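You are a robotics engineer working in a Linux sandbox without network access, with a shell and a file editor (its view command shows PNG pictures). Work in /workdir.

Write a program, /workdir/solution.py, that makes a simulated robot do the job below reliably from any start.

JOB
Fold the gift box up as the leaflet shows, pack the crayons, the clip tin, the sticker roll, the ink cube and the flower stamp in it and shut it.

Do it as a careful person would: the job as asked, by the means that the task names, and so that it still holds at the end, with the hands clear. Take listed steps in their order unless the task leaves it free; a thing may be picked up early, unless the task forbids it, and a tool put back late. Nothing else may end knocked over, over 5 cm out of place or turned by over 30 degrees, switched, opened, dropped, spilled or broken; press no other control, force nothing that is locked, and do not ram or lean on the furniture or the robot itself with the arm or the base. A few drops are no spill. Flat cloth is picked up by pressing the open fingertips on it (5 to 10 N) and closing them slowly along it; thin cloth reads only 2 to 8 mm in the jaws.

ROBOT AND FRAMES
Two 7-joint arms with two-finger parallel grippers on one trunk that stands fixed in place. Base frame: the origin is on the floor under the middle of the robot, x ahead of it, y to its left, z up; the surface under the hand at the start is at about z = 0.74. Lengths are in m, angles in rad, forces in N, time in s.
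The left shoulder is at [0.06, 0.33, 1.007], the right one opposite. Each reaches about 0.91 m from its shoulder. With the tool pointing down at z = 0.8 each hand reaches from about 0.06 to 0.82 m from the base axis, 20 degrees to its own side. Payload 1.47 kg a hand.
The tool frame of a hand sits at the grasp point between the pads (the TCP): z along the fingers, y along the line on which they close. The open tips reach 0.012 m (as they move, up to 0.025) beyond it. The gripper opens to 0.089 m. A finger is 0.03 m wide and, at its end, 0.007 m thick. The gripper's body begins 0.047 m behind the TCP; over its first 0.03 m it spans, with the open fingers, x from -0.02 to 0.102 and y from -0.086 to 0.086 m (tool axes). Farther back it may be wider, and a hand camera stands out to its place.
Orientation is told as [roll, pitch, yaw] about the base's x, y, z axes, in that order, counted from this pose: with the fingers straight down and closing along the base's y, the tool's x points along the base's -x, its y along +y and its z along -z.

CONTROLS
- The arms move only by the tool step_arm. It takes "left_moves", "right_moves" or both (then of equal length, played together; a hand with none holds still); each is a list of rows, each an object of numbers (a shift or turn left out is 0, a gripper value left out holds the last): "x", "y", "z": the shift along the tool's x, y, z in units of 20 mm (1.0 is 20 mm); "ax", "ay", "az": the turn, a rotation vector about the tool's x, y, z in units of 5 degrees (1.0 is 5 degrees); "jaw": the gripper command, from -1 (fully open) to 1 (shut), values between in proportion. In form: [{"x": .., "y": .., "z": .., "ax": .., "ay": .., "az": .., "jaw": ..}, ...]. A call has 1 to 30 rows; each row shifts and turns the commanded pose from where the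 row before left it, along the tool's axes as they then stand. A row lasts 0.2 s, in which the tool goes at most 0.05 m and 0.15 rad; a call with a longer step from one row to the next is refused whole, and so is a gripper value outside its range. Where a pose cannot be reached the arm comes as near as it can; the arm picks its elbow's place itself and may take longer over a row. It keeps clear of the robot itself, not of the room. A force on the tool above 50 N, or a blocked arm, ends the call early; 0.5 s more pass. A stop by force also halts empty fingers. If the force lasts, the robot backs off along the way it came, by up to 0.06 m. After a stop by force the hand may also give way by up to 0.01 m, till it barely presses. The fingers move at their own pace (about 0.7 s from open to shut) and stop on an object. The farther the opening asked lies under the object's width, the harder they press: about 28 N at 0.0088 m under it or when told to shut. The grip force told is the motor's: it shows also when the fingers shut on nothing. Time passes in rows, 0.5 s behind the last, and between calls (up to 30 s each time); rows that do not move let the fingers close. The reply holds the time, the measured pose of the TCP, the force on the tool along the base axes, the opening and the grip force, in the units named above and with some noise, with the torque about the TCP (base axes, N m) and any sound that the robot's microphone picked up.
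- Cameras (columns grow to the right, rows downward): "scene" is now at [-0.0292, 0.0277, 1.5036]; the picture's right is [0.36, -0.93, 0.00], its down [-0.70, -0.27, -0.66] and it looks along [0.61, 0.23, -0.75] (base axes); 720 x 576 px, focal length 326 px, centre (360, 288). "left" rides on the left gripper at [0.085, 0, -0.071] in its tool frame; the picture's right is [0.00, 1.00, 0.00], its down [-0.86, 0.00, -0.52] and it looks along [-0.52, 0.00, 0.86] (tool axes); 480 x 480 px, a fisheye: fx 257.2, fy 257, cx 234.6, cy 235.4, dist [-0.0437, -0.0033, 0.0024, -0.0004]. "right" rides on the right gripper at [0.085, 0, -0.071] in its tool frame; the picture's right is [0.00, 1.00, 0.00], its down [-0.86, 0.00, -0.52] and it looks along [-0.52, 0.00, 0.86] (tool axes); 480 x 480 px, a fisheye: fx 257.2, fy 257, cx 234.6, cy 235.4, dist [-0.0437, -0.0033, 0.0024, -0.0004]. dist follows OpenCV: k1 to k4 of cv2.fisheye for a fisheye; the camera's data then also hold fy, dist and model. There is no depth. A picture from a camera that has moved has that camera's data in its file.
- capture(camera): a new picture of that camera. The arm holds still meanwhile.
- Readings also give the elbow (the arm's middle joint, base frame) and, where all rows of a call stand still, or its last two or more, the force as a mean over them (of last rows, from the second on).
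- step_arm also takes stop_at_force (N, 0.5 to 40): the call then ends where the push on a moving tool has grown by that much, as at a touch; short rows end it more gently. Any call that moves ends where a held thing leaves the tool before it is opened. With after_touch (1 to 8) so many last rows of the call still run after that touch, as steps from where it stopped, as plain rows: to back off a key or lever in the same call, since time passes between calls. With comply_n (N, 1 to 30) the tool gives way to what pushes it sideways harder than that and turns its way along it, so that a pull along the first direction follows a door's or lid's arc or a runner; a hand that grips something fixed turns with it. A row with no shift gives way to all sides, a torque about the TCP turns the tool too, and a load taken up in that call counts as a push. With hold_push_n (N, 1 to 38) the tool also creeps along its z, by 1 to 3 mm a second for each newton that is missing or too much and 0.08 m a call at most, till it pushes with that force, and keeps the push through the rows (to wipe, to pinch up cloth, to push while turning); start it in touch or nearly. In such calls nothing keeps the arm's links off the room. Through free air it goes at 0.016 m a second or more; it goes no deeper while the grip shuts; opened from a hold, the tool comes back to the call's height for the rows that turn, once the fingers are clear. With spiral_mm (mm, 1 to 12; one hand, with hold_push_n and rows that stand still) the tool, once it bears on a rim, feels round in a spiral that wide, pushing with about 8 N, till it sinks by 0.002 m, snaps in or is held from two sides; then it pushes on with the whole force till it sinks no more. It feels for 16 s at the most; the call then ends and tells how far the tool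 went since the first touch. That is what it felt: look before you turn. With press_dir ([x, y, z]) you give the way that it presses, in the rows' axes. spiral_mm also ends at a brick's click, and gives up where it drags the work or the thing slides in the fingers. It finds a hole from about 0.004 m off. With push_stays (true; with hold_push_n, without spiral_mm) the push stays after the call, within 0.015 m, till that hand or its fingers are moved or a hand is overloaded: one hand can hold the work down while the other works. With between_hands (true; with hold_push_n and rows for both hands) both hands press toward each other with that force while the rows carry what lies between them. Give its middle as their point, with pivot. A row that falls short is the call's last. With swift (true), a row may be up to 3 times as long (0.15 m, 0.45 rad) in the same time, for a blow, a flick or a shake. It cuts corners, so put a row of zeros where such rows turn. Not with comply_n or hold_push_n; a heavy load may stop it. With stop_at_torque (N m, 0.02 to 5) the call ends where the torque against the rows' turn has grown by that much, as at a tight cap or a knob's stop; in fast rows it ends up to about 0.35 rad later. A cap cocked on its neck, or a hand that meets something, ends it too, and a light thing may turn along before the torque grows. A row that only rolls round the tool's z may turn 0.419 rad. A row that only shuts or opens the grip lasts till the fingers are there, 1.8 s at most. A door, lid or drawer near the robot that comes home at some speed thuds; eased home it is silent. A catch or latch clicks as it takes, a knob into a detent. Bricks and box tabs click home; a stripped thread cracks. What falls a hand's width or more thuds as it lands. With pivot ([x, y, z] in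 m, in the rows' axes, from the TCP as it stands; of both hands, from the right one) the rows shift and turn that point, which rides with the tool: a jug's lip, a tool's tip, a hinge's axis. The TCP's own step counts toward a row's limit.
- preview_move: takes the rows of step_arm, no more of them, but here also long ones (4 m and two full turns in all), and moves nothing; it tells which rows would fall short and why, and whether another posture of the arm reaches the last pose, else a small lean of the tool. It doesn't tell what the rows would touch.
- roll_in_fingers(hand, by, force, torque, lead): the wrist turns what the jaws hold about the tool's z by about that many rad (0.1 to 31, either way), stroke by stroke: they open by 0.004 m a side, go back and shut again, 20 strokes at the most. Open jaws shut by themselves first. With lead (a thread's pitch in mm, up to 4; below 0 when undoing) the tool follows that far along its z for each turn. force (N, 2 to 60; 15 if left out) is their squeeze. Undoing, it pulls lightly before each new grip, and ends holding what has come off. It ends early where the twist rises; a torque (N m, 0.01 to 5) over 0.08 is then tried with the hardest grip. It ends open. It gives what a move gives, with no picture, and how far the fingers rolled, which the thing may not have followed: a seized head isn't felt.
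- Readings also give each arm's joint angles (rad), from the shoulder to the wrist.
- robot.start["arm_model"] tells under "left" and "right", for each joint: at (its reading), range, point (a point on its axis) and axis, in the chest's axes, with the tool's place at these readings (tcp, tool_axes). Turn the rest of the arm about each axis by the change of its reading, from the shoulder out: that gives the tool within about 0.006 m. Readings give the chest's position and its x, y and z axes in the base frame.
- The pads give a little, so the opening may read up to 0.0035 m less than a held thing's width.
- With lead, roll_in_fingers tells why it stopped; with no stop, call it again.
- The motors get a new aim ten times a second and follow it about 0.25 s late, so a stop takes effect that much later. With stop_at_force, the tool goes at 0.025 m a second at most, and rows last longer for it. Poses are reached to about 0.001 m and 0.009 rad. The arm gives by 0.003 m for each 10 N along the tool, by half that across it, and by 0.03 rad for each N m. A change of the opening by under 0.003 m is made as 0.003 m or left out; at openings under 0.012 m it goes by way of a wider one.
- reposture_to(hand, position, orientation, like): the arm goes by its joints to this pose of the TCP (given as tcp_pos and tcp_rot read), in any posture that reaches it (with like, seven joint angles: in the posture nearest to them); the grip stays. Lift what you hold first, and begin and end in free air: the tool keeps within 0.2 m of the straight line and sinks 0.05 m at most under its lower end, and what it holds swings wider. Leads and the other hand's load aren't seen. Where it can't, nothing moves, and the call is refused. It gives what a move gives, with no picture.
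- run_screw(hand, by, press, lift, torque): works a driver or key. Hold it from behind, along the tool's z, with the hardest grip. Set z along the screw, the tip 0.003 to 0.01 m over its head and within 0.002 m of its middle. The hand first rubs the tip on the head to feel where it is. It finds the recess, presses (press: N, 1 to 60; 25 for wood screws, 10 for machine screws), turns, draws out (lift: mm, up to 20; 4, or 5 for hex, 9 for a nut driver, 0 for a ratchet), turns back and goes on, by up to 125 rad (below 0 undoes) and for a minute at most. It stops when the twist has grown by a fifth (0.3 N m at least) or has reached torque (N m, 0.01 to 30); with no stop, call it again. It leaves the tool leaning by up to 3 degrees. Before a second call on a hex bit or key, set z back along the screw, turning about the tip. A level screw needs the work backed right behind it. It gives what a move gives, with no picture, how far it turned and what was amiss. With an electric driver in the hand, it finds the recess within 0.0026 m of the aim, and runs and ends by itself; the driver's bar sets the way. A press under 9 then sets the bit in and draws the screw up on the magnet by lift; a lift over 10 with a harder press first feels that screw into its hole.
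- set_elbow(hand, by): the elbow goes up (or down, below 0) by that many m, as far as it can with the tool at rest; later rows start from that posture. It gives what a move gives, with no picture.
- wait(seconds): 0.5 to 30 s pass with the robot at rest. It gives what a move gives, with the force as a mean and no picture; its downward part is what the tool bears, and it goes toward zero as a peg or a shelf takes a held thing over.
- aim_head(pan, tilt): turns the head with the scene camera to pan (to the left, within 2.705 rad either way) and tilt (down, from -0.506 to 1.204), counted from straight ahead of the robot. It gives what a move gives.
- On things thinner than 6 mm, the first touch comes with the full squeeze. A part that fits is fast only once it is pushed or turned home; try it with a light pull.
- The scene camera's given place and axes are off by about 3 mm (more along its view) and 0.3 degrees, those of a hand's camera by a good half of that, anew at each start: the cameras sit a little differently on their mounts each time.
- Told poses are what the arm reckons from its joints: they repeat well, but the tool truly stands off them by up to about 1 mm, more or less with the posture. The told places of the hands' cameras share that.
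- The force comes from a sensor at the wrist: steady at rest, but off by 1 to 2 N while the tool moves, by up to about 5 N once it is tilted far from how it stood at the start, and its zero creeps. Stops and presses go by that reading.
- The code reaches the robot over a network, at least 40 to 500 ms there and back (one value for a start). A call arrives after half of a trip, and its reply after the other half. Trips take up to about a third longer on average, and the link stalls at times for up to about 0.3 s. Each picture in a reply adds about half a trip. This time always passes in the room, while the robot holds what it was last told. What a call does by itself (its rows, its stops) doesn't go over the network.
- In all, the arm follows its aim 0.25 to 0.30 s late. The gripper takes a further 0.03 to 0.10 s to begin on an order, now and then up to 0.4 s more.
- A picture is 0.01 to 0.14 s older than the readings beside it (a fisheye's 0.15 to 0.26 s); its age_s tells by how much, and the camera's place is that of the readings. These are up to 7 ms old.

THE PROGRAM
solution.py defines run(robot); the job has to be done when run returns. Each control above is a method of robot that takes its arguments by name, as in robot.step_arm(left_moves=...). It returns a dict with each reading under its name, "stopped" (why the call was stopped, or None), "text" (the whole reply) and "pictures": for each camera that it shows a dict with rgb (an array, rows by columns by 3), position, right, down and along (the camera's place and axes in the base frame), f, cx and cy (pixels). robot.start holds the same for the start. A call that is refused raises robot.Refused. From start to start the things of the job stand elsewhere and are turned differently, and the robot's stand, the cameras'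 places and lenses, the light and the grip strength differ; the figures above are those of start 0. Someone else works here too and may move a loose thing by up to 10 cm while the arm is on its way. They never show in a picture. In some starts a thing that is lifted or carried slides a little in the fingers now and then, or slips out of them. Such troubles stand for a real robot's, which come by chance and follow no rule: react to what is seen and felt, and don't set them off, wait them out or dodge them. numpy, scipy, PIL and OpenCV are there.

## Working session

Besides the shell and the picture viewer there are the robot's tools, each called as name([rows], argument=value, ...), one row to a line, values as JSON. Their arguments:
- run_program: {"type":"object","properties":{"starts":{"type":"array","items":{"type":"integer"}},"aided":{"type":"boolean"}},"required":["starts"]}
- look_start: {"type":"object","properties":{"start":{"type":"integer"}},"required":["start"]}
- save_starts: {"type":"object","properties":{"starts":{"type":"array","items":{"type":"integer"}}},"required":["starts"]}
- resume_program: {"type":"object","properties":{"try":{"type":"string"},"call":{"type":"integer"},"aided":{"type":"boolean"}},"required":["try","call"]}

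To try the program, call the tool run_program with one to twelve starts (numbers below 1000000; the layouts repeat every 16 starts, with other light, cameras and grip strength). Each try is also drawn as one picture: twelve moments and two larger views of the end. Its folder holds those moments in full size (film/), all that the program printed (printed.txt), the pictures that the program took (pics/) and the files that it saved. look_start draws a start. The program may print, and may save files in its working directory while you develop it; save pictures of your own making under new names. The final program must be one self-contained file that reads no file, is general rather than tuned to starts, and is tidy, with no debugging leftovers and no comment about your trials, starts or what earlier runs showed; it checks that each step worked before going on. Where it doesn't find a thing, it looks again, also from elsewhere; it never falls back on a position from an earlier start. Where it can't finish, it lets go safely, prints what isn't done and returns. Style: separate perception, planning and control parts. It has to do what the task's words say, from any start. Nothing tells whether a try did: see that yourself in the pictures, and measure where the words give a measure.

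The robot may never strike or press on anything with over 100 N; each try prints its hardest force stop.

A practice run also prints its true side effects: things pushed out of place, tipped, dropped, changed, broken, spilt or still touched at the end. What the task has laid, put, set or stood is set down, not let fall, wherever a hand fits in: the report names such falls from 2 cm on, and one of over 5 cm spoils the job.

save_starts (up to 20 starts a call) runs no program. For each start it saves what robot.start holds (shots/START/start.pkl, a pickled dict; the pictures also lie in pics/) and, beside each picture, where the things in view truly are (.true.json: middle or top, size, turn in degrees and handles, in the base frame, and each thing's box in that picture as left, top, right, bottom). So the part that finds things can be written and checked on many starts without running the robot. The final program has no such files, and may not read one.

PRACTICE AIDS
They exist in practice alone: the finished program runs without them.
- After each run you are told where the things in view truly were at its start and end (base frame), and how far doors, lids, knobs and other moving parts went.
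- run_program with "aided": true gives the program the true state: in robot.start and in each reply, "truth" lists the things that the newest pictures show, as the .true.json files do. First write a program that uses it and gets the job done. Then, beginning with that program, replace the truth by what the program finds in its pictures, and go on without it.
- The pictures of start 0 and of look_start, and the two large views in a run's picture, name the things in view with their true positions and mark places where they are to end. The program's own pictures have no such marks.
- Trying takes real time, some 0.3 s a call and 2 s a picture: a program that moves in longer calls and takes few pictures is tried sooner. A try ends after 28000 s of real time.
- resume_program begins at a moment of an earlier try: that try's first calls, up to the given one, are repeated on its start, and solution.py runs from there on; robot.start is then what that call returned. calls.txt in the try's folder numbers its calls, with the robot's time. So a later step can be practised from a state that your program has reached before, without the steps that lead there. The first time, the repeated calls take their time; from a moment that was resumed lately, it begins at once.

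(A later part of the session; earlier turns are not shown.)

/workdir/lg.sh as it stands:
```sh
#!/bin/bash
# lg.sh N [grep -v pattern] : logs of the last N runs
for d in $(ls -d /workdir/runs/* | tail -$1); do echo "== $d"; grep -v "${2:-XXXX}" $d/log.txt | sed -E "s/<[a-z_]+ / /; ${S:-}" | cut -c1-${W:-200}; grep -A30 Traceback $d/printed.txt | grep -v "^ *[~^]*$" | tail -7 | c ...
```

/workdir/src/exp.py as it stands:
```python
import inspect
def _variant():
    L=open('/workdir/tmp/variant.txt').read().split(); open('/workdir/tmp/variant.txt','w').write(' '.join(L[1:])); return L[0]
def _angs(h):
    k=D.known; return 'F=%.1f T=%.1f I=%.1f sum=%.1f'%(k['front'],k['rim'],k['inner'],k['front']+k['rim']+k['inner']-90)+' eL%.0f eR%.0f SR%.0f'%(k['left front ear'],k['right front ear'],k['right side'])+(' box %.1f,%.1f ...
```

resume_program(try="055_start9", call=98, aided=true)

```text
start 9: the program ran to its end; ended at 281 s after 27 calls; force stops 0; side effects: none; picture: runs/058_start9/film.png
truly, at the start (base frame, m): gift box middle [0.616, 0.32, 0.741], turned -86.0 degrees; crayons middle [0.454, -0.032, 0.753], turned 110.0 degrees; gift box inside top [0.617, 0.32, 0.743], turned -86.0 degrees; clip tin middle [0.609, -0.011, 0.753], turned 124.0 degrees; sticker roll middle [0.503, 0.04, 0.753], turned 114.0 degrees; ink cube middle [0.572, 0.071, 0.753], turned 108.0 degrees; flower stamp middle [0.54, -0.042, 0.754], turned 122.0 degrees; gift box left front ear middle [0.512, 0.426, 0.741], turned to -0.0 degrees (shut 90.0, open 0.0); gift box front wall middle [0.523, 0.314, 0.741], turned to -0.0 degrees (shut 90.0, open 0.0); gift box wall top middle [0.498, 0.312, 0.741], turned to -0.0 degrees (shut 90.0, open 0.0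); gift box inner wall middle [0.473, 0.31, 0.741], turned to 0.0 degrees (shut 90.0, open 0.0); cream goods tray middle [0.522, -0.001, 0.745], turned 114.0 degrees; gift box left side middle [0.607, 0.433, 0.741], turned to 0.0 degrees (shut 90.0, open 0.0); gift box right front ear middle [0.529, 0.201, 0.741], turned to -0.0 degrees (shut 90.0, open 0.0); gift box left back ear middle [0.7, 0.44, 0.741], turned to 0.0 degrees (shut 90.0, open 0.0); gift box back wall middle [0.709, 0.327, 0.741], turned to -0.0 degrees (shut 90.0, open 0.0)
truly, at the end (base frame, m): gift box middle [0.432, 0.282, 0.742], turned -90.0 degrees; crayons middle [0.454, -0.032, 0.753], turned 110.0 degrees; gift box inside top [0.433, 0.282, 0.743], turned -90.0 degrees; clip tin middle [0.609, -0.011, 0.753], turned 124.0 degrees; sticker roll middle [0.503, 0.04, 0.753], turned 114.0 degrees; ink cube middle [0.572, 0.071, 0.753], turned 108.0 degrees; flower stamp middle [0.54, -0.042, 0.754], turned 122.0 degrees; gift box right back ear middle [0.502, 0.214, 0.763], turned to 84.3 degrees (shut 90.0, open 0.0); gift box right side middle [0.431, 0.19, 0.763], turned to 88.8 degrees (shut 90.0, open 0.0); gift box wall top middle [0.363, 0.282, 0.785], turned to 84.7 degrees (shut 90.0, open 0.0); gift box left side middle [0.432, 0.374, 0.763], turned to 89.1 degrees (shut 90.0, open 0.0); gift box right front ear middle [0.363, 0.217, 0.764], turned to 89.5 degrees (shut 90.0, open 0.0); gift box back wall middle [0.525, 0.281, 0.742], turned to -0.0 degrees (shut 90.0, open 0.0); gift box inner wall middle [0.367, 0.282, 0.764], turned to 94.4 degrees (shut 90.0, open 0.0); gift box left back ear middle [0.501, 0.349, 0.763], turned to 88.6 degrees (shut 90.0, open 0.0); gift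 box front wall middle [0.36, 0.282, 0.763], turned to 89.3 degrees (shut 90.0, open 0.0)
truly, parts that move: gift box left front ear turns from 90 (shut) to 0 (open) degrees: -0 at the start, -0 to 93.4 on the way, 89.5 at the end; gift box front wall turns from 90 (shut) to 0 (open) degrees: -0 at the start, -0 to 90.7 on the way, 89.3 at the end; gift box wall top turns from 90 (shut) to 0 (open) degrees: -0 at the start, -0 to 98.2 on the way, 84.7 at the end; gift box inner wall turns from 90 (shut) to 0 (open) degrees: 0 at the start, 0 to 109.7 on the way, 94.4 at the end; gift box left side turns from 90 (shut) to 0 (open) degrees: 0 at the start, 0 to 90.1 on the way, 89.1 at the end; gift box right front ear turns from 90 (shut) to 0 (open) degrees: -0 at the start, -0 to 99.1 on the way, 89.5 at the end; gift box left back ear turns from 90 (shut) to 0 (open) degrees: 0 at the start, 0 to 88.8 on the way, 88.6 at the end; gift box back wall turns from 90 (shut) to 0 (open) degrees: -0 at the start, -0.1 to 10.4 on the way, -0 at the end
```

resume_program(try="055_start1", call=99, aided=true)

```text
start 1: the program ran to its end; ended at 276 s after 27 calls; force stops 0; side effects: none; picture: runs/059_start1/film.png
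truly, at the start (base frame, m): gift box middle [0.454, 0.232, 0.741], turned -113.0 degrees; crayons middle [0.572, -0.065, 0.753], turned -112.0 degrees; gift box inside top [0.455, 0.231, 0.743], turned -113.0 degrees; clip tin middle [0.443, 0.023, 0.753], turned -98.0 degrees; sticker roll middle [0.487, -0.085, 0.753], turned -108.0 degrees; ink cube middle [0.416, -0.062, 0.753], turned -114.0 degrees; flower stamp middle [0.514, 0.001, 0.754], turned -100.0 degrees; cream goods tray middle [0.501, -0.042, 0.745], turned -108.0 degrees; rag middle [0.527, -0.317, 0.75], its own corners [[0.386, -0.217, 0.741], [0.388, -0.391, 0.744], [0.672, -0.44, 0.741], [0.662, -0.225, 0.741]], 58% lying open; gift box right back ear middle [0.494, 0.092, 0.741], turned to 0.0 degrees (shut 90.0, open 0.0); gift box right lid wing middle [0.582, 0.064, 0.741], turned to 0.0 degrees (shut 90.0, open 0.0); gift box right side middle [0.409, 0.128, 0.741], turned to 0.0 degrees (shut 90.0, open 0.0); gift box front wall middle [0.368, 0.269, 0.741], turned to -0.0 degrees (shut 90.0, open 0.0); gift box right front ear middle [0.321, 0.166, 0.741], turned to -0.0 degrees (shut 90.0, open 0.0); gift box wall top middle [0.345, 0.279, 0.741], turned to -0.0 degrees (shut 90.0, open 0.0); gift box back wall middle [0.539, 0.195, 0.741], turned to -0.0 degrees (shut 90.0, open 0.0)
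truly, at the end (base frame, m): gift box middle [0.39, 0.23, 0.742], turned -83.0 degrees; crayons middle [0.572, -0.065, 0.753], turned -112.0 degrees; gift box inside top [0.391, 0.231, 0.743], turned -83.0 degrees; clip tin middle [0.443, 0.023, 0.753], turned -98.0 degrees; sticker roll middle [0.487, -0.085, 0.753], turned -108.0 degrees; ink cube middle [0.416, -0.062, 0.753], turned -114.0 degrees; flower stamp middle [0.514, 0.001, 0.754], turned -100.0 degrees; gift box right back ear middle [0.467, 0.171, 0.763], turned to 85.4 degrees (shut 90.0, open 0.0); gift box right side middle [0.4, 0.139, 0.763], turned to 88.8 degrees (shut 90.0, open 0.0); gift box wall top middle [0.322, 0.223, 0.785], turned to 84.9 degrees (shut 90.0, open 0.0); gift box left side middle [0.379, 0.322, 0.763], turned to 88.8 degrees (shut 90.0, open 0.0); gift box right front ear middle [0.329, 0.158, 0.764], turned to 89.5 degrees (shut 90.0, open 0.0); gift box back wall middle [0.482, 0.241, 0.742], turned to -0.1 degrees (shut 90.0, open 0.0); gift box inner wall middle [0.325, 0.223, 0.764], turned to 94.1 degrees (shut 90.0, open 0.0); gift box left back ear middle [0.451, 0.305, 0.763], turned to 88.0 degrees (shut 90.0, open 0.0); gift box front wall middle [0.318, 0.222, 0.763], turned to 89.3 degrees (shut 90.0, open 0.0)
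truly, parts that move: gift box right back ear turns from 90 (shut) to 0 (open) degrees: 0 at the start, -56.5 to 165.2 on the way, 85.4 at the end; gift box right lid wing turns from 90 (shut) to 0 (open) degrees: 0 at the start, 0 to 1.5 on the way, 1.4 at the end; gift box right side turns from 90 (shut) to 0 (open) degrees: 0 at the start, -0.1 to 154.4 on the way, 88.8 at the end; gift box front wall turns from 90 (shut) to 0 (open) degrees: -0 at the start, -0 to 91 on the way, 89.3 at the end; gift box right front ear turns from 90 (shut) to 0 (open) degrees: -0 at the start, -56.5 to 162.6 on the way, 89.5 at the end; gift box wall top turns from 90 (shut) to 0 (open) degrees: -0 at the start, -0 to 98.3 on the way, 84.9 at the end; gift box back wall turns from 90 (shut) to 0 (open) degrees: -0 at the start, -0.1 to 11.3 on the way, -0.1 at the end; gift box left front ear turns from 90 (shut) to 0 (open) degrees: -0 at the start, -72.8 to 158.4 on the way, 89.5 at the end
```

```bash
cd /workdir; ./lg.sh 2 "raise_front\|look\|reposture"
```

```text
== /workdir/runs/058_start9
resume (np.float64(0.09999999999998899), 5)
== STEP 5 fold and latch the front wall from call 98 t=224
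#99 move_box |l 9.1,92.7,15.9 F 0.2,0.0,0.3 o2.9 | F=0.5 T=-0.0 I=-0.0 sum=-89.5 eL82 eR81 SR82 box 4.0,0.7,2.9
#105 roll_over |l 12.2,89.9,15.6 F 1.8,-0.4,6.5 o3.2 |r -54.0,0.3,61.5 F 0.2,-0.6,4.5 o43.6 | F=90.7 T=61.8 I=13.2 sum=75.7 eL93 eR99 SR83 box 3.4,-1.8,0.2
#106 roll_over |l 12.1,90.3,15.6 F 3.1,0.6,1.8 o3.2 |r -56.1,2.3,17.7 F -1.5,0.1,7.7 o29.5 | F=90.6 T=98.2 I=45.5 sum=144.3 eL90 eR92 SR91 box 2.8,-1.2,0.0
#107 roll_over |l 11.7,90.0,15.5 F 0.8,-0.2,6.4 o3.2 |r -59.3,1.5,15.6 F 0.7,1.9,3.8 o30.1 | F=90.6 T=98.0 I=53.9 sum=152.5 eL90 eR91 SR91 box 2.2,-1.8,0.0
#108 roll_over |l 11.5,89.8,15.6 F 0.8,-0.3,6.1 o3.2 |r -64.3,1.7,16.8 F 1.3,2.2,3.4 o16.4 | F=89.8 T=74.2 I=94.4 sum=168.4 eL90 eR90 SR88 box 1.6,-1.8,-0.2
#109 squeeze_front |l 11.6,89.8,15.6 F 0.6,-0.4,5.9 o3.2 |r -67.3,1.3,17.4 F -0.4,1.7,3.9 o9.2 | F=90.1 T=70.4 I=109.7 sum=180.2 eL90 eR90 SR88 box 1.8,-2.2,0.0
#110 bear |l 11.6,89.8,15.6 F 0.7,-0.3,5.8 o3.2 |r -67.2,1.3,17.3 F -0.1,2.6,10.7 o9.2 | F=90.0 T=70.6 I=109.5 sum=180.1 eL90 eR90 SR88 box 1.8,-2.2,0.0
#111 latch_front |l -67.2,73.0,78.3 F -0.2,0.4,0.1 o0.0 |r -67.3,1.2,17.2 F -0.3,0.9,11.3 o9.2 | F=90.0 T=71.0 I=109.1 sum=180.1 eL90 eR90 SR88 box 1.9,-2.3,-0.0
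#112 press |l -66.4,57.9,50.0 F 0.0,0.2,1.4 o0.0 |r -67.3,1.1,17.2 F -0.4,1.7,11.0 o9.2 | F=90.0 T=71.1 I=109.0 sum=180.1 eL90 eR90 SR88 box 1.9,-2.3,-0.0
#113 press |l -66.3,57.9,48.2 F 0.6,-0.8,11.5 o0.0 |r -67.3,1.1,16.9 F 0.2,2.1,10.2 o9.2 | F=90.0 T=73.8 I=106.5 sum=180.3 eL90 eR90 SR88 box 1.9,-2.3,-0.0
#114 latch_front |l -66.8,58.0,47.5 F 0.2,-0.6,9.7 o0.0 |r -67.3,0.4,13.9 F 0.1,0.3,0.0 o13.7 | F=89.4 T=83.0 I=96.0 sum=178.4 eL90 eR90 SR89 box 1.6,-2.3,-0.3
    !! heard: click, click
#115 bear |l -66.8,58.0,47.1 F 0.6,-1.4,17.0 o0.0 | F=89.4 T=83.8 I=95.2 sum=178.4 eL90 eR90 SR89 box 1.6,-2.3,-0.3
#116 latch_front |l -66.9,58.1,47.0 F 0.7,-0.9,16.6 o0.0 |r -67.6,-15.7,77.1 F 0.1,-0.1,0.3 o29.5 | F=89.4 T=84.6 I=94.4 sum=178.4 eL90 eR90 SR89 box 1.6,-2.3,-0.3
#117 lift |l -67.0,97.3,106.9 F -0.5,0.3,0.0 o0.0 | F=89.3 T=84.7 I=94.4 sum=178.4 eL90 eR90 SR89 box 1.6,-2.3,-0.3
#118 fold_front |l -24.6,213.3,144.4 F -0.2,0.1,0.4 o0.0 |r -8.2,-133.6,185.3 F 0.3,0.1,0.3 o80.5 | F=89.3 T=84.7 I=94.4 sum=178.4 eL90 eR90 SR89 box 1.6,-2.3,-0.3
#119 fold_front |l -19.8,229.3,150.0 F 0.0,0.0,0.1 o0.0 |r -0.4,-149.8,200.2 F 0.1,0.1,-0.2 o87.7 | F=89.3 T=84.7 I=94.4 sum=178.4 eL90 eR90 SR89 box 1.6,-2.3,-0.3
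  LOOK fold and latch the front wall views 2 err [-0.2  0.8  0.4] sup 0.92 F 87/89(1.0) 0.5s
== STEP 6 fold back wall, wings and tuck from call 125 t=281
== END calls 125 t=281
== /workdir/runs/059_start1
resume (np.float64(0.29999999999996696), 5)
== STEP 5 fold and latch the front wall from call 99 t=216
#100 move_box |l 2.0,38.9,16.4 F 1.2,-0.4,1.4 o2.9 | F=0.1 T=-0.0 I=-0.0 sum=-89.9 eL86 eR84 SR82 box 6.5,-53.4,9.9
#106 roll_over |l 11.6,92.3,16.0 F 0.6,0.4,8.2 o3.1 |r -52.5,0.9,60.7 F -0.6,0.2,4.2 o43.2 | F=91.0 T=65.8 I=13.0 sum=79.8 eL100 eR100 SR84 box 1.0,0.3,0.9
#107 roll_over |l 12.4,93.0,16.1 F 4.0,1.3,2.0 o3.1 |r -56.1,3.2,17.2 F -3.8,0.4,8.2 o31.2 | F=90.7 T=98.3 I=45.1 sum=144.1 eL93 eR93 SR91 box 1.5,1.2,0.7
#108 roll_over |l 11.8,92.2,15.9 F 1.9,-0.5,5.8 o3.1 |r -59.5,1.7,15.2 F -2.0,2.7,2.4 o31.2 | F=90.7 T=98.3 I=53.5 sum=152.5 eL92 eR92 SR91 box 1.3,0.5,0.7
#109 roll_over |l 11.8,92.1,15.9 F 1.4,-0.4,6.9 o3.1 |r -64.0,2.0,16.3 F -0.4,3.0,3.2 o17.7 | F=90.4 T=74.9 I=91.9 sum=167.2 eL90 eR90 SR88 box 0.8,-0.1,0.5
#110 squeeze_front |l 12.0,92.1,15.9 F 3.2,-0.6,4.2 o3.1 |r -67.4,1.6,16.9 F -4.0,0.8,4.2 o9.6 | F=90.4 T=70.3 I=109.8 sum=180.5 eL90 eR90 SR88 box 1.2,0.1,0.7
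#111 bear |l 12.0,92.1,15.9 F 3.7,-0.5,3.7 o3.1 |r -67.3,1.6,16.8 F -3.9,0.6,11.0 o9.6 | F=90.4 T=70.8 I=109.3 sum=180.5 eL90 eR90 SR88 box 1.2,0.1,0.7
#112 latch_front |l -67.2,72.5,78.8 F -0.3,-0.4,-0.4 o0.0 |r -67.0,1.6,16.7 F -3.4,-0.1,11.8 o9.6 | F=90.4 T=71.4 I=108.8 sum=180.6 eL90 eR90 SR88 box 1.5,-0.1,0.5
#113 press |l -66.6,58.2,50.1 F 0.2,0.3,0.8 o0.0 |r -67.1,1.6,16.7 F -3.8,0.3,11.1 o9.6 | F=90.4 T=71.6 I=108.6 sum=180.6 eL90 eR90 SR88 box 1.5,-0.1,0.5
#114 press |l -66.7,58.2,48.2 F 1.3,-2.4,11.2 o0.0 |r -67.0,1.6,16.5 F -3.5,0.6,10.5 o9.6 | F=90.4 T=73.5 I=106.7 sum=180.6 eL90 eR90 SR88 box 1.5,-0.1,0.5
#115 latch_front |l -66.7,58.2,47.6 F 0.4,-1.7,9.3 o0.0 |r -67.0,0.6,14.2 F 0.0,0.1,0.7 o13.5 | F=89.4 T=82.1 I=96.9 sum=178.4 eL90 eR90 SR89 box 1.8,-0.1,0.6
    !! heard: click, click
#116 bear |l -66.3,58.3,47.1 F 0.1,-0.8,17.2 o0.0 | F=89.6 T=83.0 I=95.9 sum=178.5 eL90 eR90 SR89 box 1.8,-0.1,0.6
#117 latch_front |l -66.8,58.2,47.0 F 0.0,-0.5,16.6 o0.0 |r -66.5,-15.7,76.6 F -0.1,0.1,0.6 o29.6 | F=89.4 T=84.9 I=94.1 sum=178.4 eL90 eR90 SR89 box 1.8,-0.1,0.6
#118 lift |l -66.7,98.3,106.5 F 0.3,-0.2,-0.5 o0.0 | F=89.3 T=84.9 I=94.1 sum=178.3 eL90 eR90 SR89 box 1.8,-0.1,0.6
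#119 fold_front |l -25.5,214.6,145.1 F -0.3,-1.0,-0.3 o0.0 |r -7.5,-133.7,185.6 F -0.2,0.4,0.7 o82.4 | F=89.3 T=84.9 I=94.1 sum=178.3 eL90 eR90 SR89 box 1.8,-0.1,0.6
#120 fold_front |l -19.8,230.0,149.7 F 0.1,-0.6,-1.0 o0.0 |r 0.2,-149.2,199.0 F -0.5,-0.0,0.4 o86.8 | F=89.3 T=84.9 I=94.1 sum=178.3 eL90 eR90 SR89 box 1.8,-0.1,0.6
  LOOK fold and latch the front wall views 2 err [ 1.4 -0.7 -0. ] sup 0.94 F 87/89(1.0) 0.6s
== STEP 6 fold back wall, wings and tuck from call 126 t=276
== END calls 126 t=276
```

```bash
cd /workdir; ls; ls src; wc -l src/*.py; cat build.sh; cat lg.sh; ls runs 2>/dev/null | tail -20
```

```text
build.sh
core.py
e1.py
e10.py
e11.py
e12.py
e13.py
e14.py
e15.py
e16.py
e2.py
e3.py
e4.py
e5.py
e6.py
e7.py
e8.py
e9.py
kin.py
last.sh
lg.sh
lib0.py
mk.sh
pics
pr.sh
runs
shots
solution.py
src
start0
steps.py
tmp
tools_sheet.py
dbg.py
exp.py
p0_geometry.py
p1_see.py
p2_plan.py
p3_hands.py
p4_steps.py
p5_pack.py
p6_run.py
  100 src/dbg.py
    5 src/exp.py
  228 src/p0_geometry.py
  297 src/p1_see.py
  160 src/p2_plan.py
  191 src/p3_hands.py
  498 src/p4_steps.py
  144 src/p5_pack.py
   42 src/p6_run.py
 1665 total
#!/bin/bash
# ./build.sh final | ./build.sh [truth=0/1] [stop_at] [resume glob]
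cd /workdir; cat src/p[0-6]_*.py > solution.py
if [ "$1" != final ]; then printf '\nUSE_TRUTH=%s; STOP_AT=%s; RESUME="%s"\n' "${1:-0}" "${2:-99}" "${3:-*}" >> solution.py; cat src/dbg.py >> solution.py; [ -f src/exp.py ] && cat src/exp.py >> solution.py; fi
python3 -m pyflakes solution.py 2>/dev/null | head; python3 -c "compile(open('/workdir/solution.py').read(),'s','exec')"
#!/bin/bash
# lg.sh N [grep -v pattern] : logs of the last N runs
for d in $(ls -d /workdir/runs/* | tail -$1); do echo "== $d"; grep -v "${2:-XXXX}" $d/log.txt | sed -E "s/<[a-z_]+ / /; ${S:-}" | cut -c1-${W:-200}; grep -A30 Traceback $d/printed.txt | grep -v "^ *[~^]*$" | tail -7 | cut -c1-160; done
050_start9
051_start1
051_start15
051_start5
051_start9
052_start1
052_start9
053_start1
053_start15
053_start5
053_start9
054_start15
055_start1
055_start4
055_start5
055_start9
056_start9
057_start9
058_start9
059_start1
```

```bash
cd /workdir; cat src/p0_geometry.py src/p1_see.py
```

```text
"""Fold the gift box, pack the five things in it and shut it.

Parts: geometry, perception, planning, control (the hands, then the steps of the job), run.
Lengths are in mm, angles in degrees, forces in N. The table frame is the base frame lifted to
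the table top. The box frame lies under the middle of the box's floor, with u toward the lid,
v to the left and z up.
"""
import contextlib
import functools
import itertools
import re
from collections import namedtuple

import cv2
import numpy as np
from scipy import ndimage
from scipy.optimize import least_squares
from scipy.spatial.transform import Rotation

# ======================================================================================
# Geometry
# ======================================================================================

U, V, Z = np.eye(3)
TABLE_TOP = np.array([0.0, 0.0, 740.0])
TOOL_DOWN = np.diag([-1.0, 1.0, -1.0])
SIDE = {"left": 1, "right": -1}
OTHER = {"left": "right", "right": "left"}
YAW_FROM = {"left": -35, "right": -315}

CARD = 2.8
SKIN = CARD / 2
HALF_DEPTH, HALF_WIDTH = 71.6, 91.6
WALL, EAR_HINGE = 42.9, 68.3
LID_LENGTH, LID_HALF_WIDTH = 132.5, 87.7
FRONT_HINGE = -U * HALF_DEPTH + Z * SKIN
BACK_HINGE = U * HALF_DEPTH + Z * SKIN


class Failed(Exception):
    """A step did not work."""


def vec(*values):
    return np.array(values, float)


def sind(angle):
    return np.sin(np.radians(angle))


def cosd(angle):
    return np.cos(np.radians(angle))


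def wrap(angle, period=360):
    return (angle + period / 2) % period - period / 2


def turn(axis, angle):
    return Rotation.from_rotvec(axis * np.radians(angle)).as_matrix()


def ori(yaw=0.0, roll=0.0, pitch=0.0):
    """Tool axes: turned by yaw, then leaned; roll points the fingers to +v, pitch to -u."""
    return turn(V, pitch) @ turn(U, roll) @ turn(Z, yaw) @ TOOL_DOWN


def attitude(hand, axes):
    """The tool's lean about x and y, and its yaw as counted within that wrist's range."""
    axis = np.cross(-Z, axes[:, 2])
    lean = axis * np.degrees(np.arctan2(np.linalg.norm(axis), -axes[2, 2])) / max(np.linalg.norm(axis), 1e-12)
    upright = turn(lean, -1) @ axes @ TOOL_DOWN
    yaw = np.degrees(np.arctan2(upright[1, 0], upright[0, 0]))
    return vec(*lean[:2], (yaw - YAW_FROM[hand]) % 360 + YAW_FROM[hand])


def polar(hinge, out, angle, along, off=0.0):
    """Point of a panel that lay toward `out` and is raised by `angle`, `off` from its middle."""
    return (hinge + (out * cosd(angle) + Z * sind(angle)) * along
            + (Z * cosd(angle) - out * sind(angle)) * off)


def placed(points, place):
    """Box-frame points in the table frame, for a box at (x, y, yaw) or an array of such."""
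    x, y, yaw = (np.asarray(place, float)[..., i, None] for i in range(3))
    u, v, z = np.asarray(points, float).T
    c, s = cosd(yaw), sind(yaw)
    return np.stack([x + c * u - s * v, y + s * u + c * v, z + 0 * x], -1)


def relative(place, frame):
    """A table-frame (x, y, yaw) as seen from a box at `frame`."""
    return turn(Z, -frame[2]) @ (place - frame)


def near(place, other, shift, twist):
    return np.hypot(*(place - other)[:2]) < shift and abs(place[2] - other[2]) < twist


# A panel's corners are those of the flat blank; the edge from the last to the first is its hinge.
Panel = namedtuple("Panel", "parent out corners")


def blank_panels():
    def across(*half):
        return [(u, -v) for u, v in half] + list(half[::-1])

    panels = {
        "floor": Panel(None, U, across((-71.6, 91.6), (71.6, 91.6))),
        "front": Panel("floor", -U, across((-71.6, 91.5), (-114.8, 91.5))),
        "rim": Panel("front", -U, across((-114.8, 88.3), (-121.3, 88.3))),
        "inner": Panel("rim", -U, across((-121.3, 88.3), (-163, 86), (-163, 66), (-166, 64),
                                         (-166, 35), (-163, 33))),
        "back": Panel("floor", U, across((71.6, 91.5), (114.5, 91.5))),
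        "lid": Panel("back", U, across((114.5, 87.7), (243, 87.7), (247, 81))),
        "tuck": Panel("lid", U, across((247, 81), (282, 70))),
    }
    for hand, s in SIDE.items():
        for name, parent, out, corners in (
            (" side", "floor", V * s, [(-68.3, 91.6), (-68.3, 134.5), (68.3, 134.5), (68.3, 91.6)]),
            (" front ear", hand + " side", -U,
             [(-68.3, 94.5), (-124.5, 94.5), (-124.5, 122.5), (-103, 132.5), (-68.3, 132.5)]),
            (" back ear", hand + " side", U,
             [(68.3, 94.5), (118.5, 94.5), (118.5, 122.5), (98, 132.5), (68.3, 132.5)]),
            (" wing", "lid", V * s, [(120, 87.7), (126, 100), (139, 111), (158, 122), (226, 122), (238, 87.7)]),
        ):
            panels[hand + name] = Panel(parent, out, [(u, v * s) for u, v in corners])
    return panels


PANELS = blank_panels()


def rim_points(panel, spacing=5.0):
    """Points along a flat panel's edges, the outward direction at each, and which lie on its hinge."""
    corners = np.c_[panel.corners, np.full(len(panel.corners), SKIN)]
    ends = np.roll(corners, -1, axis=0)
    sense = np.sign(np.cross(corners, ends)[:, 2].sum())
    points, outs, hinge = [], [], []
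    for k, (a, b) in enumerate(zip(corners, ends)):
        length = np.linalg.norm(b - a)
        count = max(1, round(length / spacing))
        points += [a + (b - a) * (i + 0.5) / count for i in range(count)]
        outs += [np.cross(b - a, Z) * sense / length] * count
        hinge += [k == len(corners) - 1] * count
    return np.array(points), np.array(outs), np.array(hinge)


RIMS = {name: rim_points(panel) for name, panel in PANELS.items()}


def panel_frames(folds):
    """(rotation, shift) that takes each panel from the flat blank to the box frame."""
    frames = {"floor": (np.eye(3), np.zeros(3))}
    for name, panel in PANELS.items():
        if panel.parent:
            rotation, shift = frames[panel.parent]
            hinge = vec(*panel.corners[0], SKIN)
            fold = turn(np.cross(panel.out, Z), folds.get(name, 0.0))
            frames[name] = rotation @ fold, rotation @ (hinge - fold @ hinge) + shift
    return frames


class Box:
    """What is known of the box: its place (x, y, yaw), the angle of each fold, and how well seen."""

    def __init__(self, place, folds=()):
        self.place, self.folds, self.support = vec(*place), dict(folds), {}

    def angle(self, name):
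        return self.folds.get(name, 0.0)

    def with_folds(self, folds):
        return Box(self.place, {**self.folds, **folds})

    def points(self, flat_points=None):
        """Table-frame places of points given per panel on the flat blank; by default all edges."""
        frames = panel_frames(self.folds)
        flat_points = flat_points or {name: rim[0] for name, rim in RIMS.items()}
        return placed(np.vstack([p @ frames[n][0].T + frames[n][1] for n, p in flat_points.items()]), self.place)


# The things in packing order. `coloured` is how far the colour reaches down from the top, and
# `symmetry` the turn after which a thing is the same to grip.
Thing = namedtuple("Thing", "length width height coloured round symmetry")
THINGS = {
    "crayons": Thing(70, 38, 18, 18, False, 180),
    "clip tin": Thing(46, 46, 18, 16, True, 15),
    "sticker roll": Thing(40, 40, 19, 14, True, 15),
    "ink cube": Thing(34, 34, 19, 10, False, 90),
    "flower stamp": Thing(32, 32, 20, 16, False, 90),
}


def footprint(thing, yaw):
    """Points round a thing's outline, from its middle."""
    rays = np.c_[cosd(np.arange(0, 360, 7.5)), sind(np.arange(0, 360, 7.5))]
    rays = rays if thing.round else rays / np.abs(rays).max(1, keepdims=True)
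    return np.c_[rays * [thing.length / 2, thing.width / 2], np.zeros(len(rays))] @ turn(Z, yaw).T


class Pose(namedtuple("Pose", "tip axes opening", defaults=(None, None))):
    """The point midway between the fingertips, the tool's axes and the opening; None keeps the last."""

    def shifted(self, by):
        return self._replace(tip=self.tip + by)

    def backed(self, distance):
        return self.shifted(-self.axes[:, 2] * distance)

    def opened(self, opening):
        return self._replace(opening=opening)

    def swung(self, rotation, centre):
        return Pose(rotation @ (self.tip - centre) + centre, rotation @ self.axes, self.opening)


def pad_at(point, axes, opening, facing):
    """The pose that puts the tip of the pad which looks toward `facing` at `point`."""
    across = axes[:, 1] * (1 if axes[:, 1] @ facing < 0 else -1)
    return Pose(point - across * opening / 2, axes, opening)


def tip_drop(axes, opening=0.0):
    """How far the fingertips' lowest corner lies under their middle."""
    return abs(axes[2, 0]) * 15.6 + abs(axes[2, 1]) * (4.6 + opening / 2)


# ======================================================================================
# Perception
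# ======================================================================================

# Colours as hue (middle, half range) and strength (from, full, up to) in log-chromaticity,
# after the picture is balanced so that the table top has the chromaticity TABLE_CHROMA.
TABLE_CHROMA = vec(-0.17, 0.14)
COLOURS = {
    "table": (140, 30, 0.06, 0.14, 0.5),
    "card": (4, 26, 0.1, 0.22, 0.8),
    "crayons": (-85, 17, 0.2, 0.45, 9),
    "clip tin": (185, 24, 0.25, 0.45, 9),
    "sticker roll": (-52, 19, 0.4, 0.62, 9),
    "ink cube": (55, 28, 0.12, 0.35, 9),
    "flower stamp": (-56, 20, 0.16, 0.33, 0.62),
}
# In a hand camera's picture, from its centre in focal lengths: the gripper's body and the lens's rim.
BODY_FROM, LENS_FIELD = 0.5, 0.96


def sample(image, pixels):
    """Image values at pixel positions; 0 outside the image."""
    return ndimage.map_coordinates(np.asarray(image, np.float32), np.moveaxis(pixels, -1, 0)[::-1], order=1)


def ramp(values, low, high):
    return np.clip((values - low) / (high - low), 0, 1)


def largest_blob(mask):
    labels, count = ndimage.label(mask)
    return labels == 1 + np.argmax(np.bincount(labels.ravel())[1:]) if count else mask


class View:
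    """A picture and its camera. `mount` corrects the camera's given place (mm) and axes (degrees)."""

    def __init__(self, picture, mount=(0.0,) * 6):
        self.picture = picture
        self.focal = vec(picture["f"], picture.get("fy", picture["f"]))
        self.centre = vec(picture["cx"], picture["cy"])
        self.dist = picture["dist"] if picture.get("model") == "fisheye" else None
        self.set_mount(mount)
        rgb = cv2.GaussianBlur(np.asarray(picture["rgb"], np.float32), (0, 0), 0.7)
        self.pink = (rgb[..., 0] + rgb[..., 2]) / 2 - rgb[..., 1]
        self.usable = np.ones(rgb.shape[:2], np.float32)
        if self.dist is not None:
            down, right = np.indices(rgb.shape[:2]) - self.centre[::-1, None, None]
            self.usable *= (down < BODY_FROM * self.focal[1]) & (np.hypot(down, right) < LENS_FIELD * self.focal[1])
        self.lit = ramp(rgb.max(2), 35, 60) * self.usable
        chroma = np.log((rgb[..., ::2] + 8) / (rgb[..., 1:2] + 8))
        blue = (chroma[..., 1] - chroma[..., 0]) * (self.lit == 1) * (np.abs(chroma.sum(2)) < 0.3)
        chroma += TABLE_CHROMA - np.median(chroma[blue >= np.percentile(blue, 98) - 0.07], 0)
        self.hue = np.degrees(np.arctan2(chroma[..., 1], chroma[..., 0]))
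        self.strength = np.linalg.norm(chroma, axis=2)

    def set_mount(self, mount):
        axes = np.array([self.picture[k] for k in ("right", "down", "along")], float).T
        self.position = np.array(self.picture["position"]) * 1000 - TABLE_TOP + axes @ mount[:3]
        self.axes = axes @ Rotation.from_rotvec(np.radians(mount[3:])).as_matrix()

    def colour(self, name):
        """For each pixel, how surely (0 to 1) it has the named colour."""
        hue, spread, low, full, high = COLOURS[name]
        return (self.lit * ramp(np.abs(wrap(self.hue - hue)), spread + 4, spread - 4)
                * ramp(self.strength, low, full) * ramp(self.strength, high + 0.1, high - 0.1))

    def project(self, points):
        q = (points - self.position) @ self.axes
        if self.dist is None:
            scale = 1 / np.maximum(q[..., 2], 1e-6)
        else:
            radius = np.maximum(np.hypot(q[..., 0], q[..., 1]), 1e-9)
            angle = np.minimum(np.arctan2(radius, q[..., 2]), 1.5)
            scale = angle * np.polyval([*self.dist[::-1], 1.0], angle ** 2) / radius
        return self.centre + self.focal * q[..., :2] * scale[..., None]

    def from_above(self, image, origin, shape, cell, height):
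        """`image` laid on the level plane at `height`: a grid with x along rows and y along columns."""
        x, y = np.indices(shape) * cell + np.reshape(origin, (2, 1, 1))
        return sample(image, self.project(np.stack([x, y, np.full(shape, height)], -1)))


class Edges:
    """The box's edges that a view should show: its outline, and cut edges as grey lines on pink."""

    def __init__(self, view, box):
        self.view = view
        home = Box((0, 0, 0), box.folds)
        eye = turn(Z, -box.place[2]) @ (view.position - vec(*box.place[:2], 0))
        frames = panel_frames(box.folds)
        cover = np.zeros(view.pink.shape, np.uint8)
        for name, (points, _, _) in RIMS.items():
            outline = view.project(box.points({name: points}))
            cv2.fillPoly(cover, [np.round(outline * 8).astype(np.int32)], 1, shift=3)
        cover = cover.astype(np.float32)
        self.flat, normals, lines, owners = {}, [], [], []
        for name, (points, outs, hinge) in RIMS.items():
            there = home.points({name: points})
            sight = (eye - there) @ frames[name][0]
            sight /= np.linalg.norm(sight, axis=1, keepdims=True)
            pixels, along, outward = (view.project(box.points({name: points + d}))
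                                      for d in (0, np.cross(Z, outs), outs))
            normal = (along - pixels)[:, ::-1] * [1, -1]
            normal /= np.maximum(np.linalg.norm(normal, axis=1, keepdims=True), 1e-9)
            normal *= np.sign(((outward - pixels) * normal).sum(1, keepdims=True))
            inside, outside, beyond = (sample(cover, pixels + normal * d) > 0.5 for d in (-4, 3.5, 6))
            line = inside & outside & beyond & ~hinge & (there[:, 2] > 25) & ((sight * outs).sum(1) > 0.5)
            if line.any():
                line[line] = ~self.covered(there[line], eye, frames, name)
            step = inside & ~outside & ~beyond & (np.abs(sight[:, 2]) > 0.2)
            keep = (line | step) & (sample(view.usable, pixels) > 0.5)
            on_face = np.sign(sight[:, 2:]) * Z * SKIN + outs * hinge[:, None]
            self.flat[name] = (points + on_face * step[:, None])[keep]
            normals.append(normal[keep])
            lines.append(line[keep])
            owners += [name] * keep.sum()
        self.normals, self.lines, self.owners = np.vstack(normals), np.concatenate(lines), np.array(owners)

    @staticmethod
    def covered(points, eye, frames, own):
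        """Which points another panel hides from the eye."""
        hidden = np.zeros(len(points), bool)
        for name, (rotation, shift) in frames.items():
            start, end = (points - shift) @ rotation - Z * SKIN, (eye - shift) @ rotation - Z * SKIN
            for i in np.flatnonzero(start[:, 2] * end[2] < 0) if name != own else ():
                hit = start[i] + (end - start[i]) * start[i, 2] / (start[i, 2] - end[2])
                hidden[i] |= cv2.pointPolygonTest(np.float32(PANELS[name].corners), tuple(hit[:2]), True) > -2
        return hidden

    def pixels(self, box):
        return self.view.project(box.points(self.flat))

    def contrast(self, box, offsets):
        """How clearly the picture shows each edge point at these offsets along its normal."""
        at = self.pixels(box)[:, None] + self.normals[:, None] * offsets[:, None]
        pink = [sample(self.view.pink, at + self.normals[:, None] * d) for d in (-3, -1.5, 0, 1.5, 3)]
        return np.where(self.lines[:, None], np.minimum(pink[0], pink[4]) - pink[2], pink[1] - pink[3])

    def search(self, box, reach):
        """Find each edge point in the picture within `reach` pixels."""
        offsets = np.arange(-reach, reach + 0.01, 0.25)
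        contrast = self.contrast(box, offsets)
        best = np.argmax(contrast * (1 - 0.3 * (offsets / reach) ** 2), axis=1)
        peak = contrast[np.arange(len(best)), best]
        weight = np.clip(contrast - 0.6 * peak[:, None], 0, None) * (np.abs(offsets - offsets[best, None]) < 2)
        shift = weight @ offsets / np.maximum(weight.sum(1), 1e-6)
        self.found = self.pixels(box) + self.normals * shift[:, None]
        self.seen = (peak > 8) & (np.abs(offsets[best]) < reach)
        return self

    def misfit(self, box):
        return ((self.pixels(box) - self.found) * self.normals).sum(1)

    def in_sight(self, box):
        """Which edge points lie in the picture with no hand in front of them."""
        clear = self.view.colour("card") + self.view.colour("table")
        return sample(clear, self.pixels(box) - self.normals * 5) > 0.4


def fit_box(views, box, free=(), mount=None):
    """Refine the box's place, the `free` folds and, if it is given, the camera's mount.

    The result's `support` tells, for each panel and for "all", what share of its edges was seen.
    """
    def unpack(x):
        for view in views if mount is not None else ():
            view.set_mount(x[-6:])
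        return Box(x[:3], {**box.folds, **dict(zip(free, x[3:]))})

    def residuals(x):
        trial = unpack(x)
        return np.concatenate([e.misfit(trial)[e.seen] for e in edges] + [(x - start) / leeway])

    start = vec(*box.place, *map(box.angle, free), *(() if mount is None else mount))
    leeway = vec(30, 30, 10, *[5] * len(free), *(() if mount is None else (1.0,) * 3 + (0.1,) * 3))
    x = start
    for reach, stride in ((12, 0.5), (7, 1.0), (4, 1.0), (3, 1.0)):
        edges = [Edges(view, unpack(x)).search(unpack(x), reach) for view in views]
        bounds = x - leeway * stride * 1.5, x + leeway * stride * 1.5
        x = least_squares(residuals, x, bounds=bounds, x_scale=leeway, loss="soft_l1", f_scale=reach / 6, max_nfev=8).x
    fitted = unpack(x)
    good = np.concatenate([e.seen & (np.abs(e.misfit(fitted)) < 1.8) for e in edges])
    due = good | np.concatenate([e.in_sight(fitted) for e in edges])
    owners = np.concatenate([e.owners for e in edges])
    fitted.support = {n: good[owners == n].sum() / max(due[owners == n].sum(), 4) for n in PANELS}
    fitted.support["all"] = good.sum() / max(due.sum(), 0.4 * len(due), 1)
    if mount is not None:
        mount[:] = x[-6:]
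    return fitted


def search_box(view, box, shift, twist):
    """The place, within `shift` and `twist` of the box's, where its outline matches best."""
    mask = largest_blob(ndimage.binary_closing(view.colour("card") > 0.5, iterations=2))
    near = np.float32(ramp(ndimage.distance_transform_edt(mask) + ndimage.distance_transform_edt(~mask), 10, 0))
    edges = Edges(view, box)
    outline = Box((0, 0, 0), box.folds).points(edges.flat)[~edges.lines][::4]
    steps = np.arange(-shift, shift + 1, 8.0)
    best = (-np.inf, box.place)
    for yaw in np.arange(-twist, twist + 1, 4.0):
        places = box.place + np.array(list(itertools.product(steps, steps, [yaw])))
        score = sample(near, view.project(placed(outline, places))).sum(1)
        best = max(best, (score.max(), places[score.argmax()]), key=lambda b: b[0])
    return Box(best[1], box.folds)


def search_fold(views, box, name):
    """The box with the angle for one fold at which the pictures show its edges best."""
    def score(trial):
        return sum((np.clip(Edges(view, trial).contrast(trial, vec(-1.5, 0, 1.5)).max(1), 0, 16) - 7).sum()
                   for view in views)

    return max((box.with_folds({name: a}) for a in range(-40 if "ear" in name else 0, 116, 6)), key=score)


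def measure_box(views, box, free=(), mount=None):
    """The box as the views show it, sought ever more widely round what is expected; None if not found."""
    for shift, twist in ((24, 8), (120, 24)):
        for rough in (box, search_box(views[-1], box, shift, twist))[shift > 24:]:
            fitted = fit_box(views, rough, free, mount)
            unsure = [name for name in free if fitted.support[name] < 0.4]
            for name in unsure:
                fitted = search_fold(views, fitted, name)
            if unsure:
                fitted = fit_box(views, fitted, free, mount)
            if fitted.support["all"] > 0.6:
                return fitted
    return None


class TableMap:
    """The table from above: where the blank lies, and the room to other things and to the table's edge."""

    ORIGIN, SHAPE, CELL = (80, -600), (250, 375), 4.0

    def __init__(self, view):
        table, card = (view.from_above(view.colour(n), self.ORIGIN, self.SHAPE, self.CELL, SKIN) > 0.5
                       for n in ("table", "card"))
        blank = ndimage.binary_fill_holes(largest_blob(ndimage.binary_closing(card)))
        table = ndimage.binary_opening(table)
        bare = largest_blob(table | ndimage.binary_dilation(blank))
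        top = np.zeros(self.SHAPE, np.uint8)
        if (bare & table).any():
            cv2.fillConvexPoly(top, cv2.convexHull(cv2.findNonZero(np.uint8(bare & table))), 1)
        top = top > 0
        things = ndimage.binary_opening(ndimage.binary_erosion(top, iterations=2) & ~bare, np.ones((3, 3)))
        self.room = np.float32(self._depth(~things))
        self.edge = np.float32(self._depth(top))
        self.blank_area = blank.sum() * self.CELL ** 2
        self.blank_middle = np.argwhere(blank).mean(0) * self.CELL + self.ORIGIN if blank.any() else None

    def _depth(self, mask):
        return (ndimage.distance_transform_edt(mask) - ndimage.distance_transform_edt(~mask)) * self.CELL

    def read(self, grid, points):
        return sample(grid, ((points[..., :2] - self.ORIGIN) / self.CELL)[..., ::-1])


def find_blank(view, table):
    """The flat blank in the scene camera's picture, or None."""
    if table.blank_area < 40000:
        return None
    box = search_box(view, Box((table.blank_middle[0] - 45, table.blank_middle[1], 0)), 72, 72)
    box = fit_box([view], box)
    return box if box.support["all"] > 0.7 else None


Found = namedtuple("Found", "place score")


def find_thing(view, name, around, radius, table, floor=3.0):
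    """The best match for the named thing within `radius` of a point: its (x, y, yaw) and a score."""
    thing = THINGS[name]
    height, colour = floor + thing.height - thing.coloured / 2, view.colour(name)
    corner = np.asarray(around[:2]) - radius
    rough = view.from_above(colour, corner, (int(radius),) * 2, 2.0, height)
    rough = ndimage.uniform_filter(rough, thing.width // 2) - ndimage.uniform_filter(rough, thing.length)
    peaks = np.argwhere(rough == ndimage.maximum_filter(rough, thing.width))
    peaks = peaks[table.read(table.edge, corner + peaks * 2.0) > 0]
    best = Found(None, 0.0)
    for peak in sorted(peaks, key=lambda p: -rough[tuple(p)])[:3]:
        middle = corner + peak * 2.0
        patch = view.from_above(colour, middle - 70, (141, 141), 1.0, height)
        smear = (middle - view.position[:2]) * thing.coloured / 2 / (view.position[2] - height)
        for yaw in [0] if thing.round else range(0, thing.symmetry, 3):
            outline = footprint(thing, yaw)[:, :2]
            hull = cv2.convexHull(np.int32(np.round((np.vstack([outline + smear, outline - smear]) + 55) * 8))[:, ::-1])
            body = cv2.fillConvexPoly(np.zeros((111, 111), np.uint8), hull, 1, shift=3)
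            ring = cv2.dilate(body, np.ones((13, 13))) - body
            match = cv2.matchTemplate(patch, np.float32(body / body.sum() - ring / ring.sum()), cv2.TM_CCORR)
            if match.max() > best.score:
                shift = np.array(np.unravel_index(match.argmax(), match.shape)) - 15
                best = Found(vec(*(middle + shift), yaw), match.max())
    return best
```

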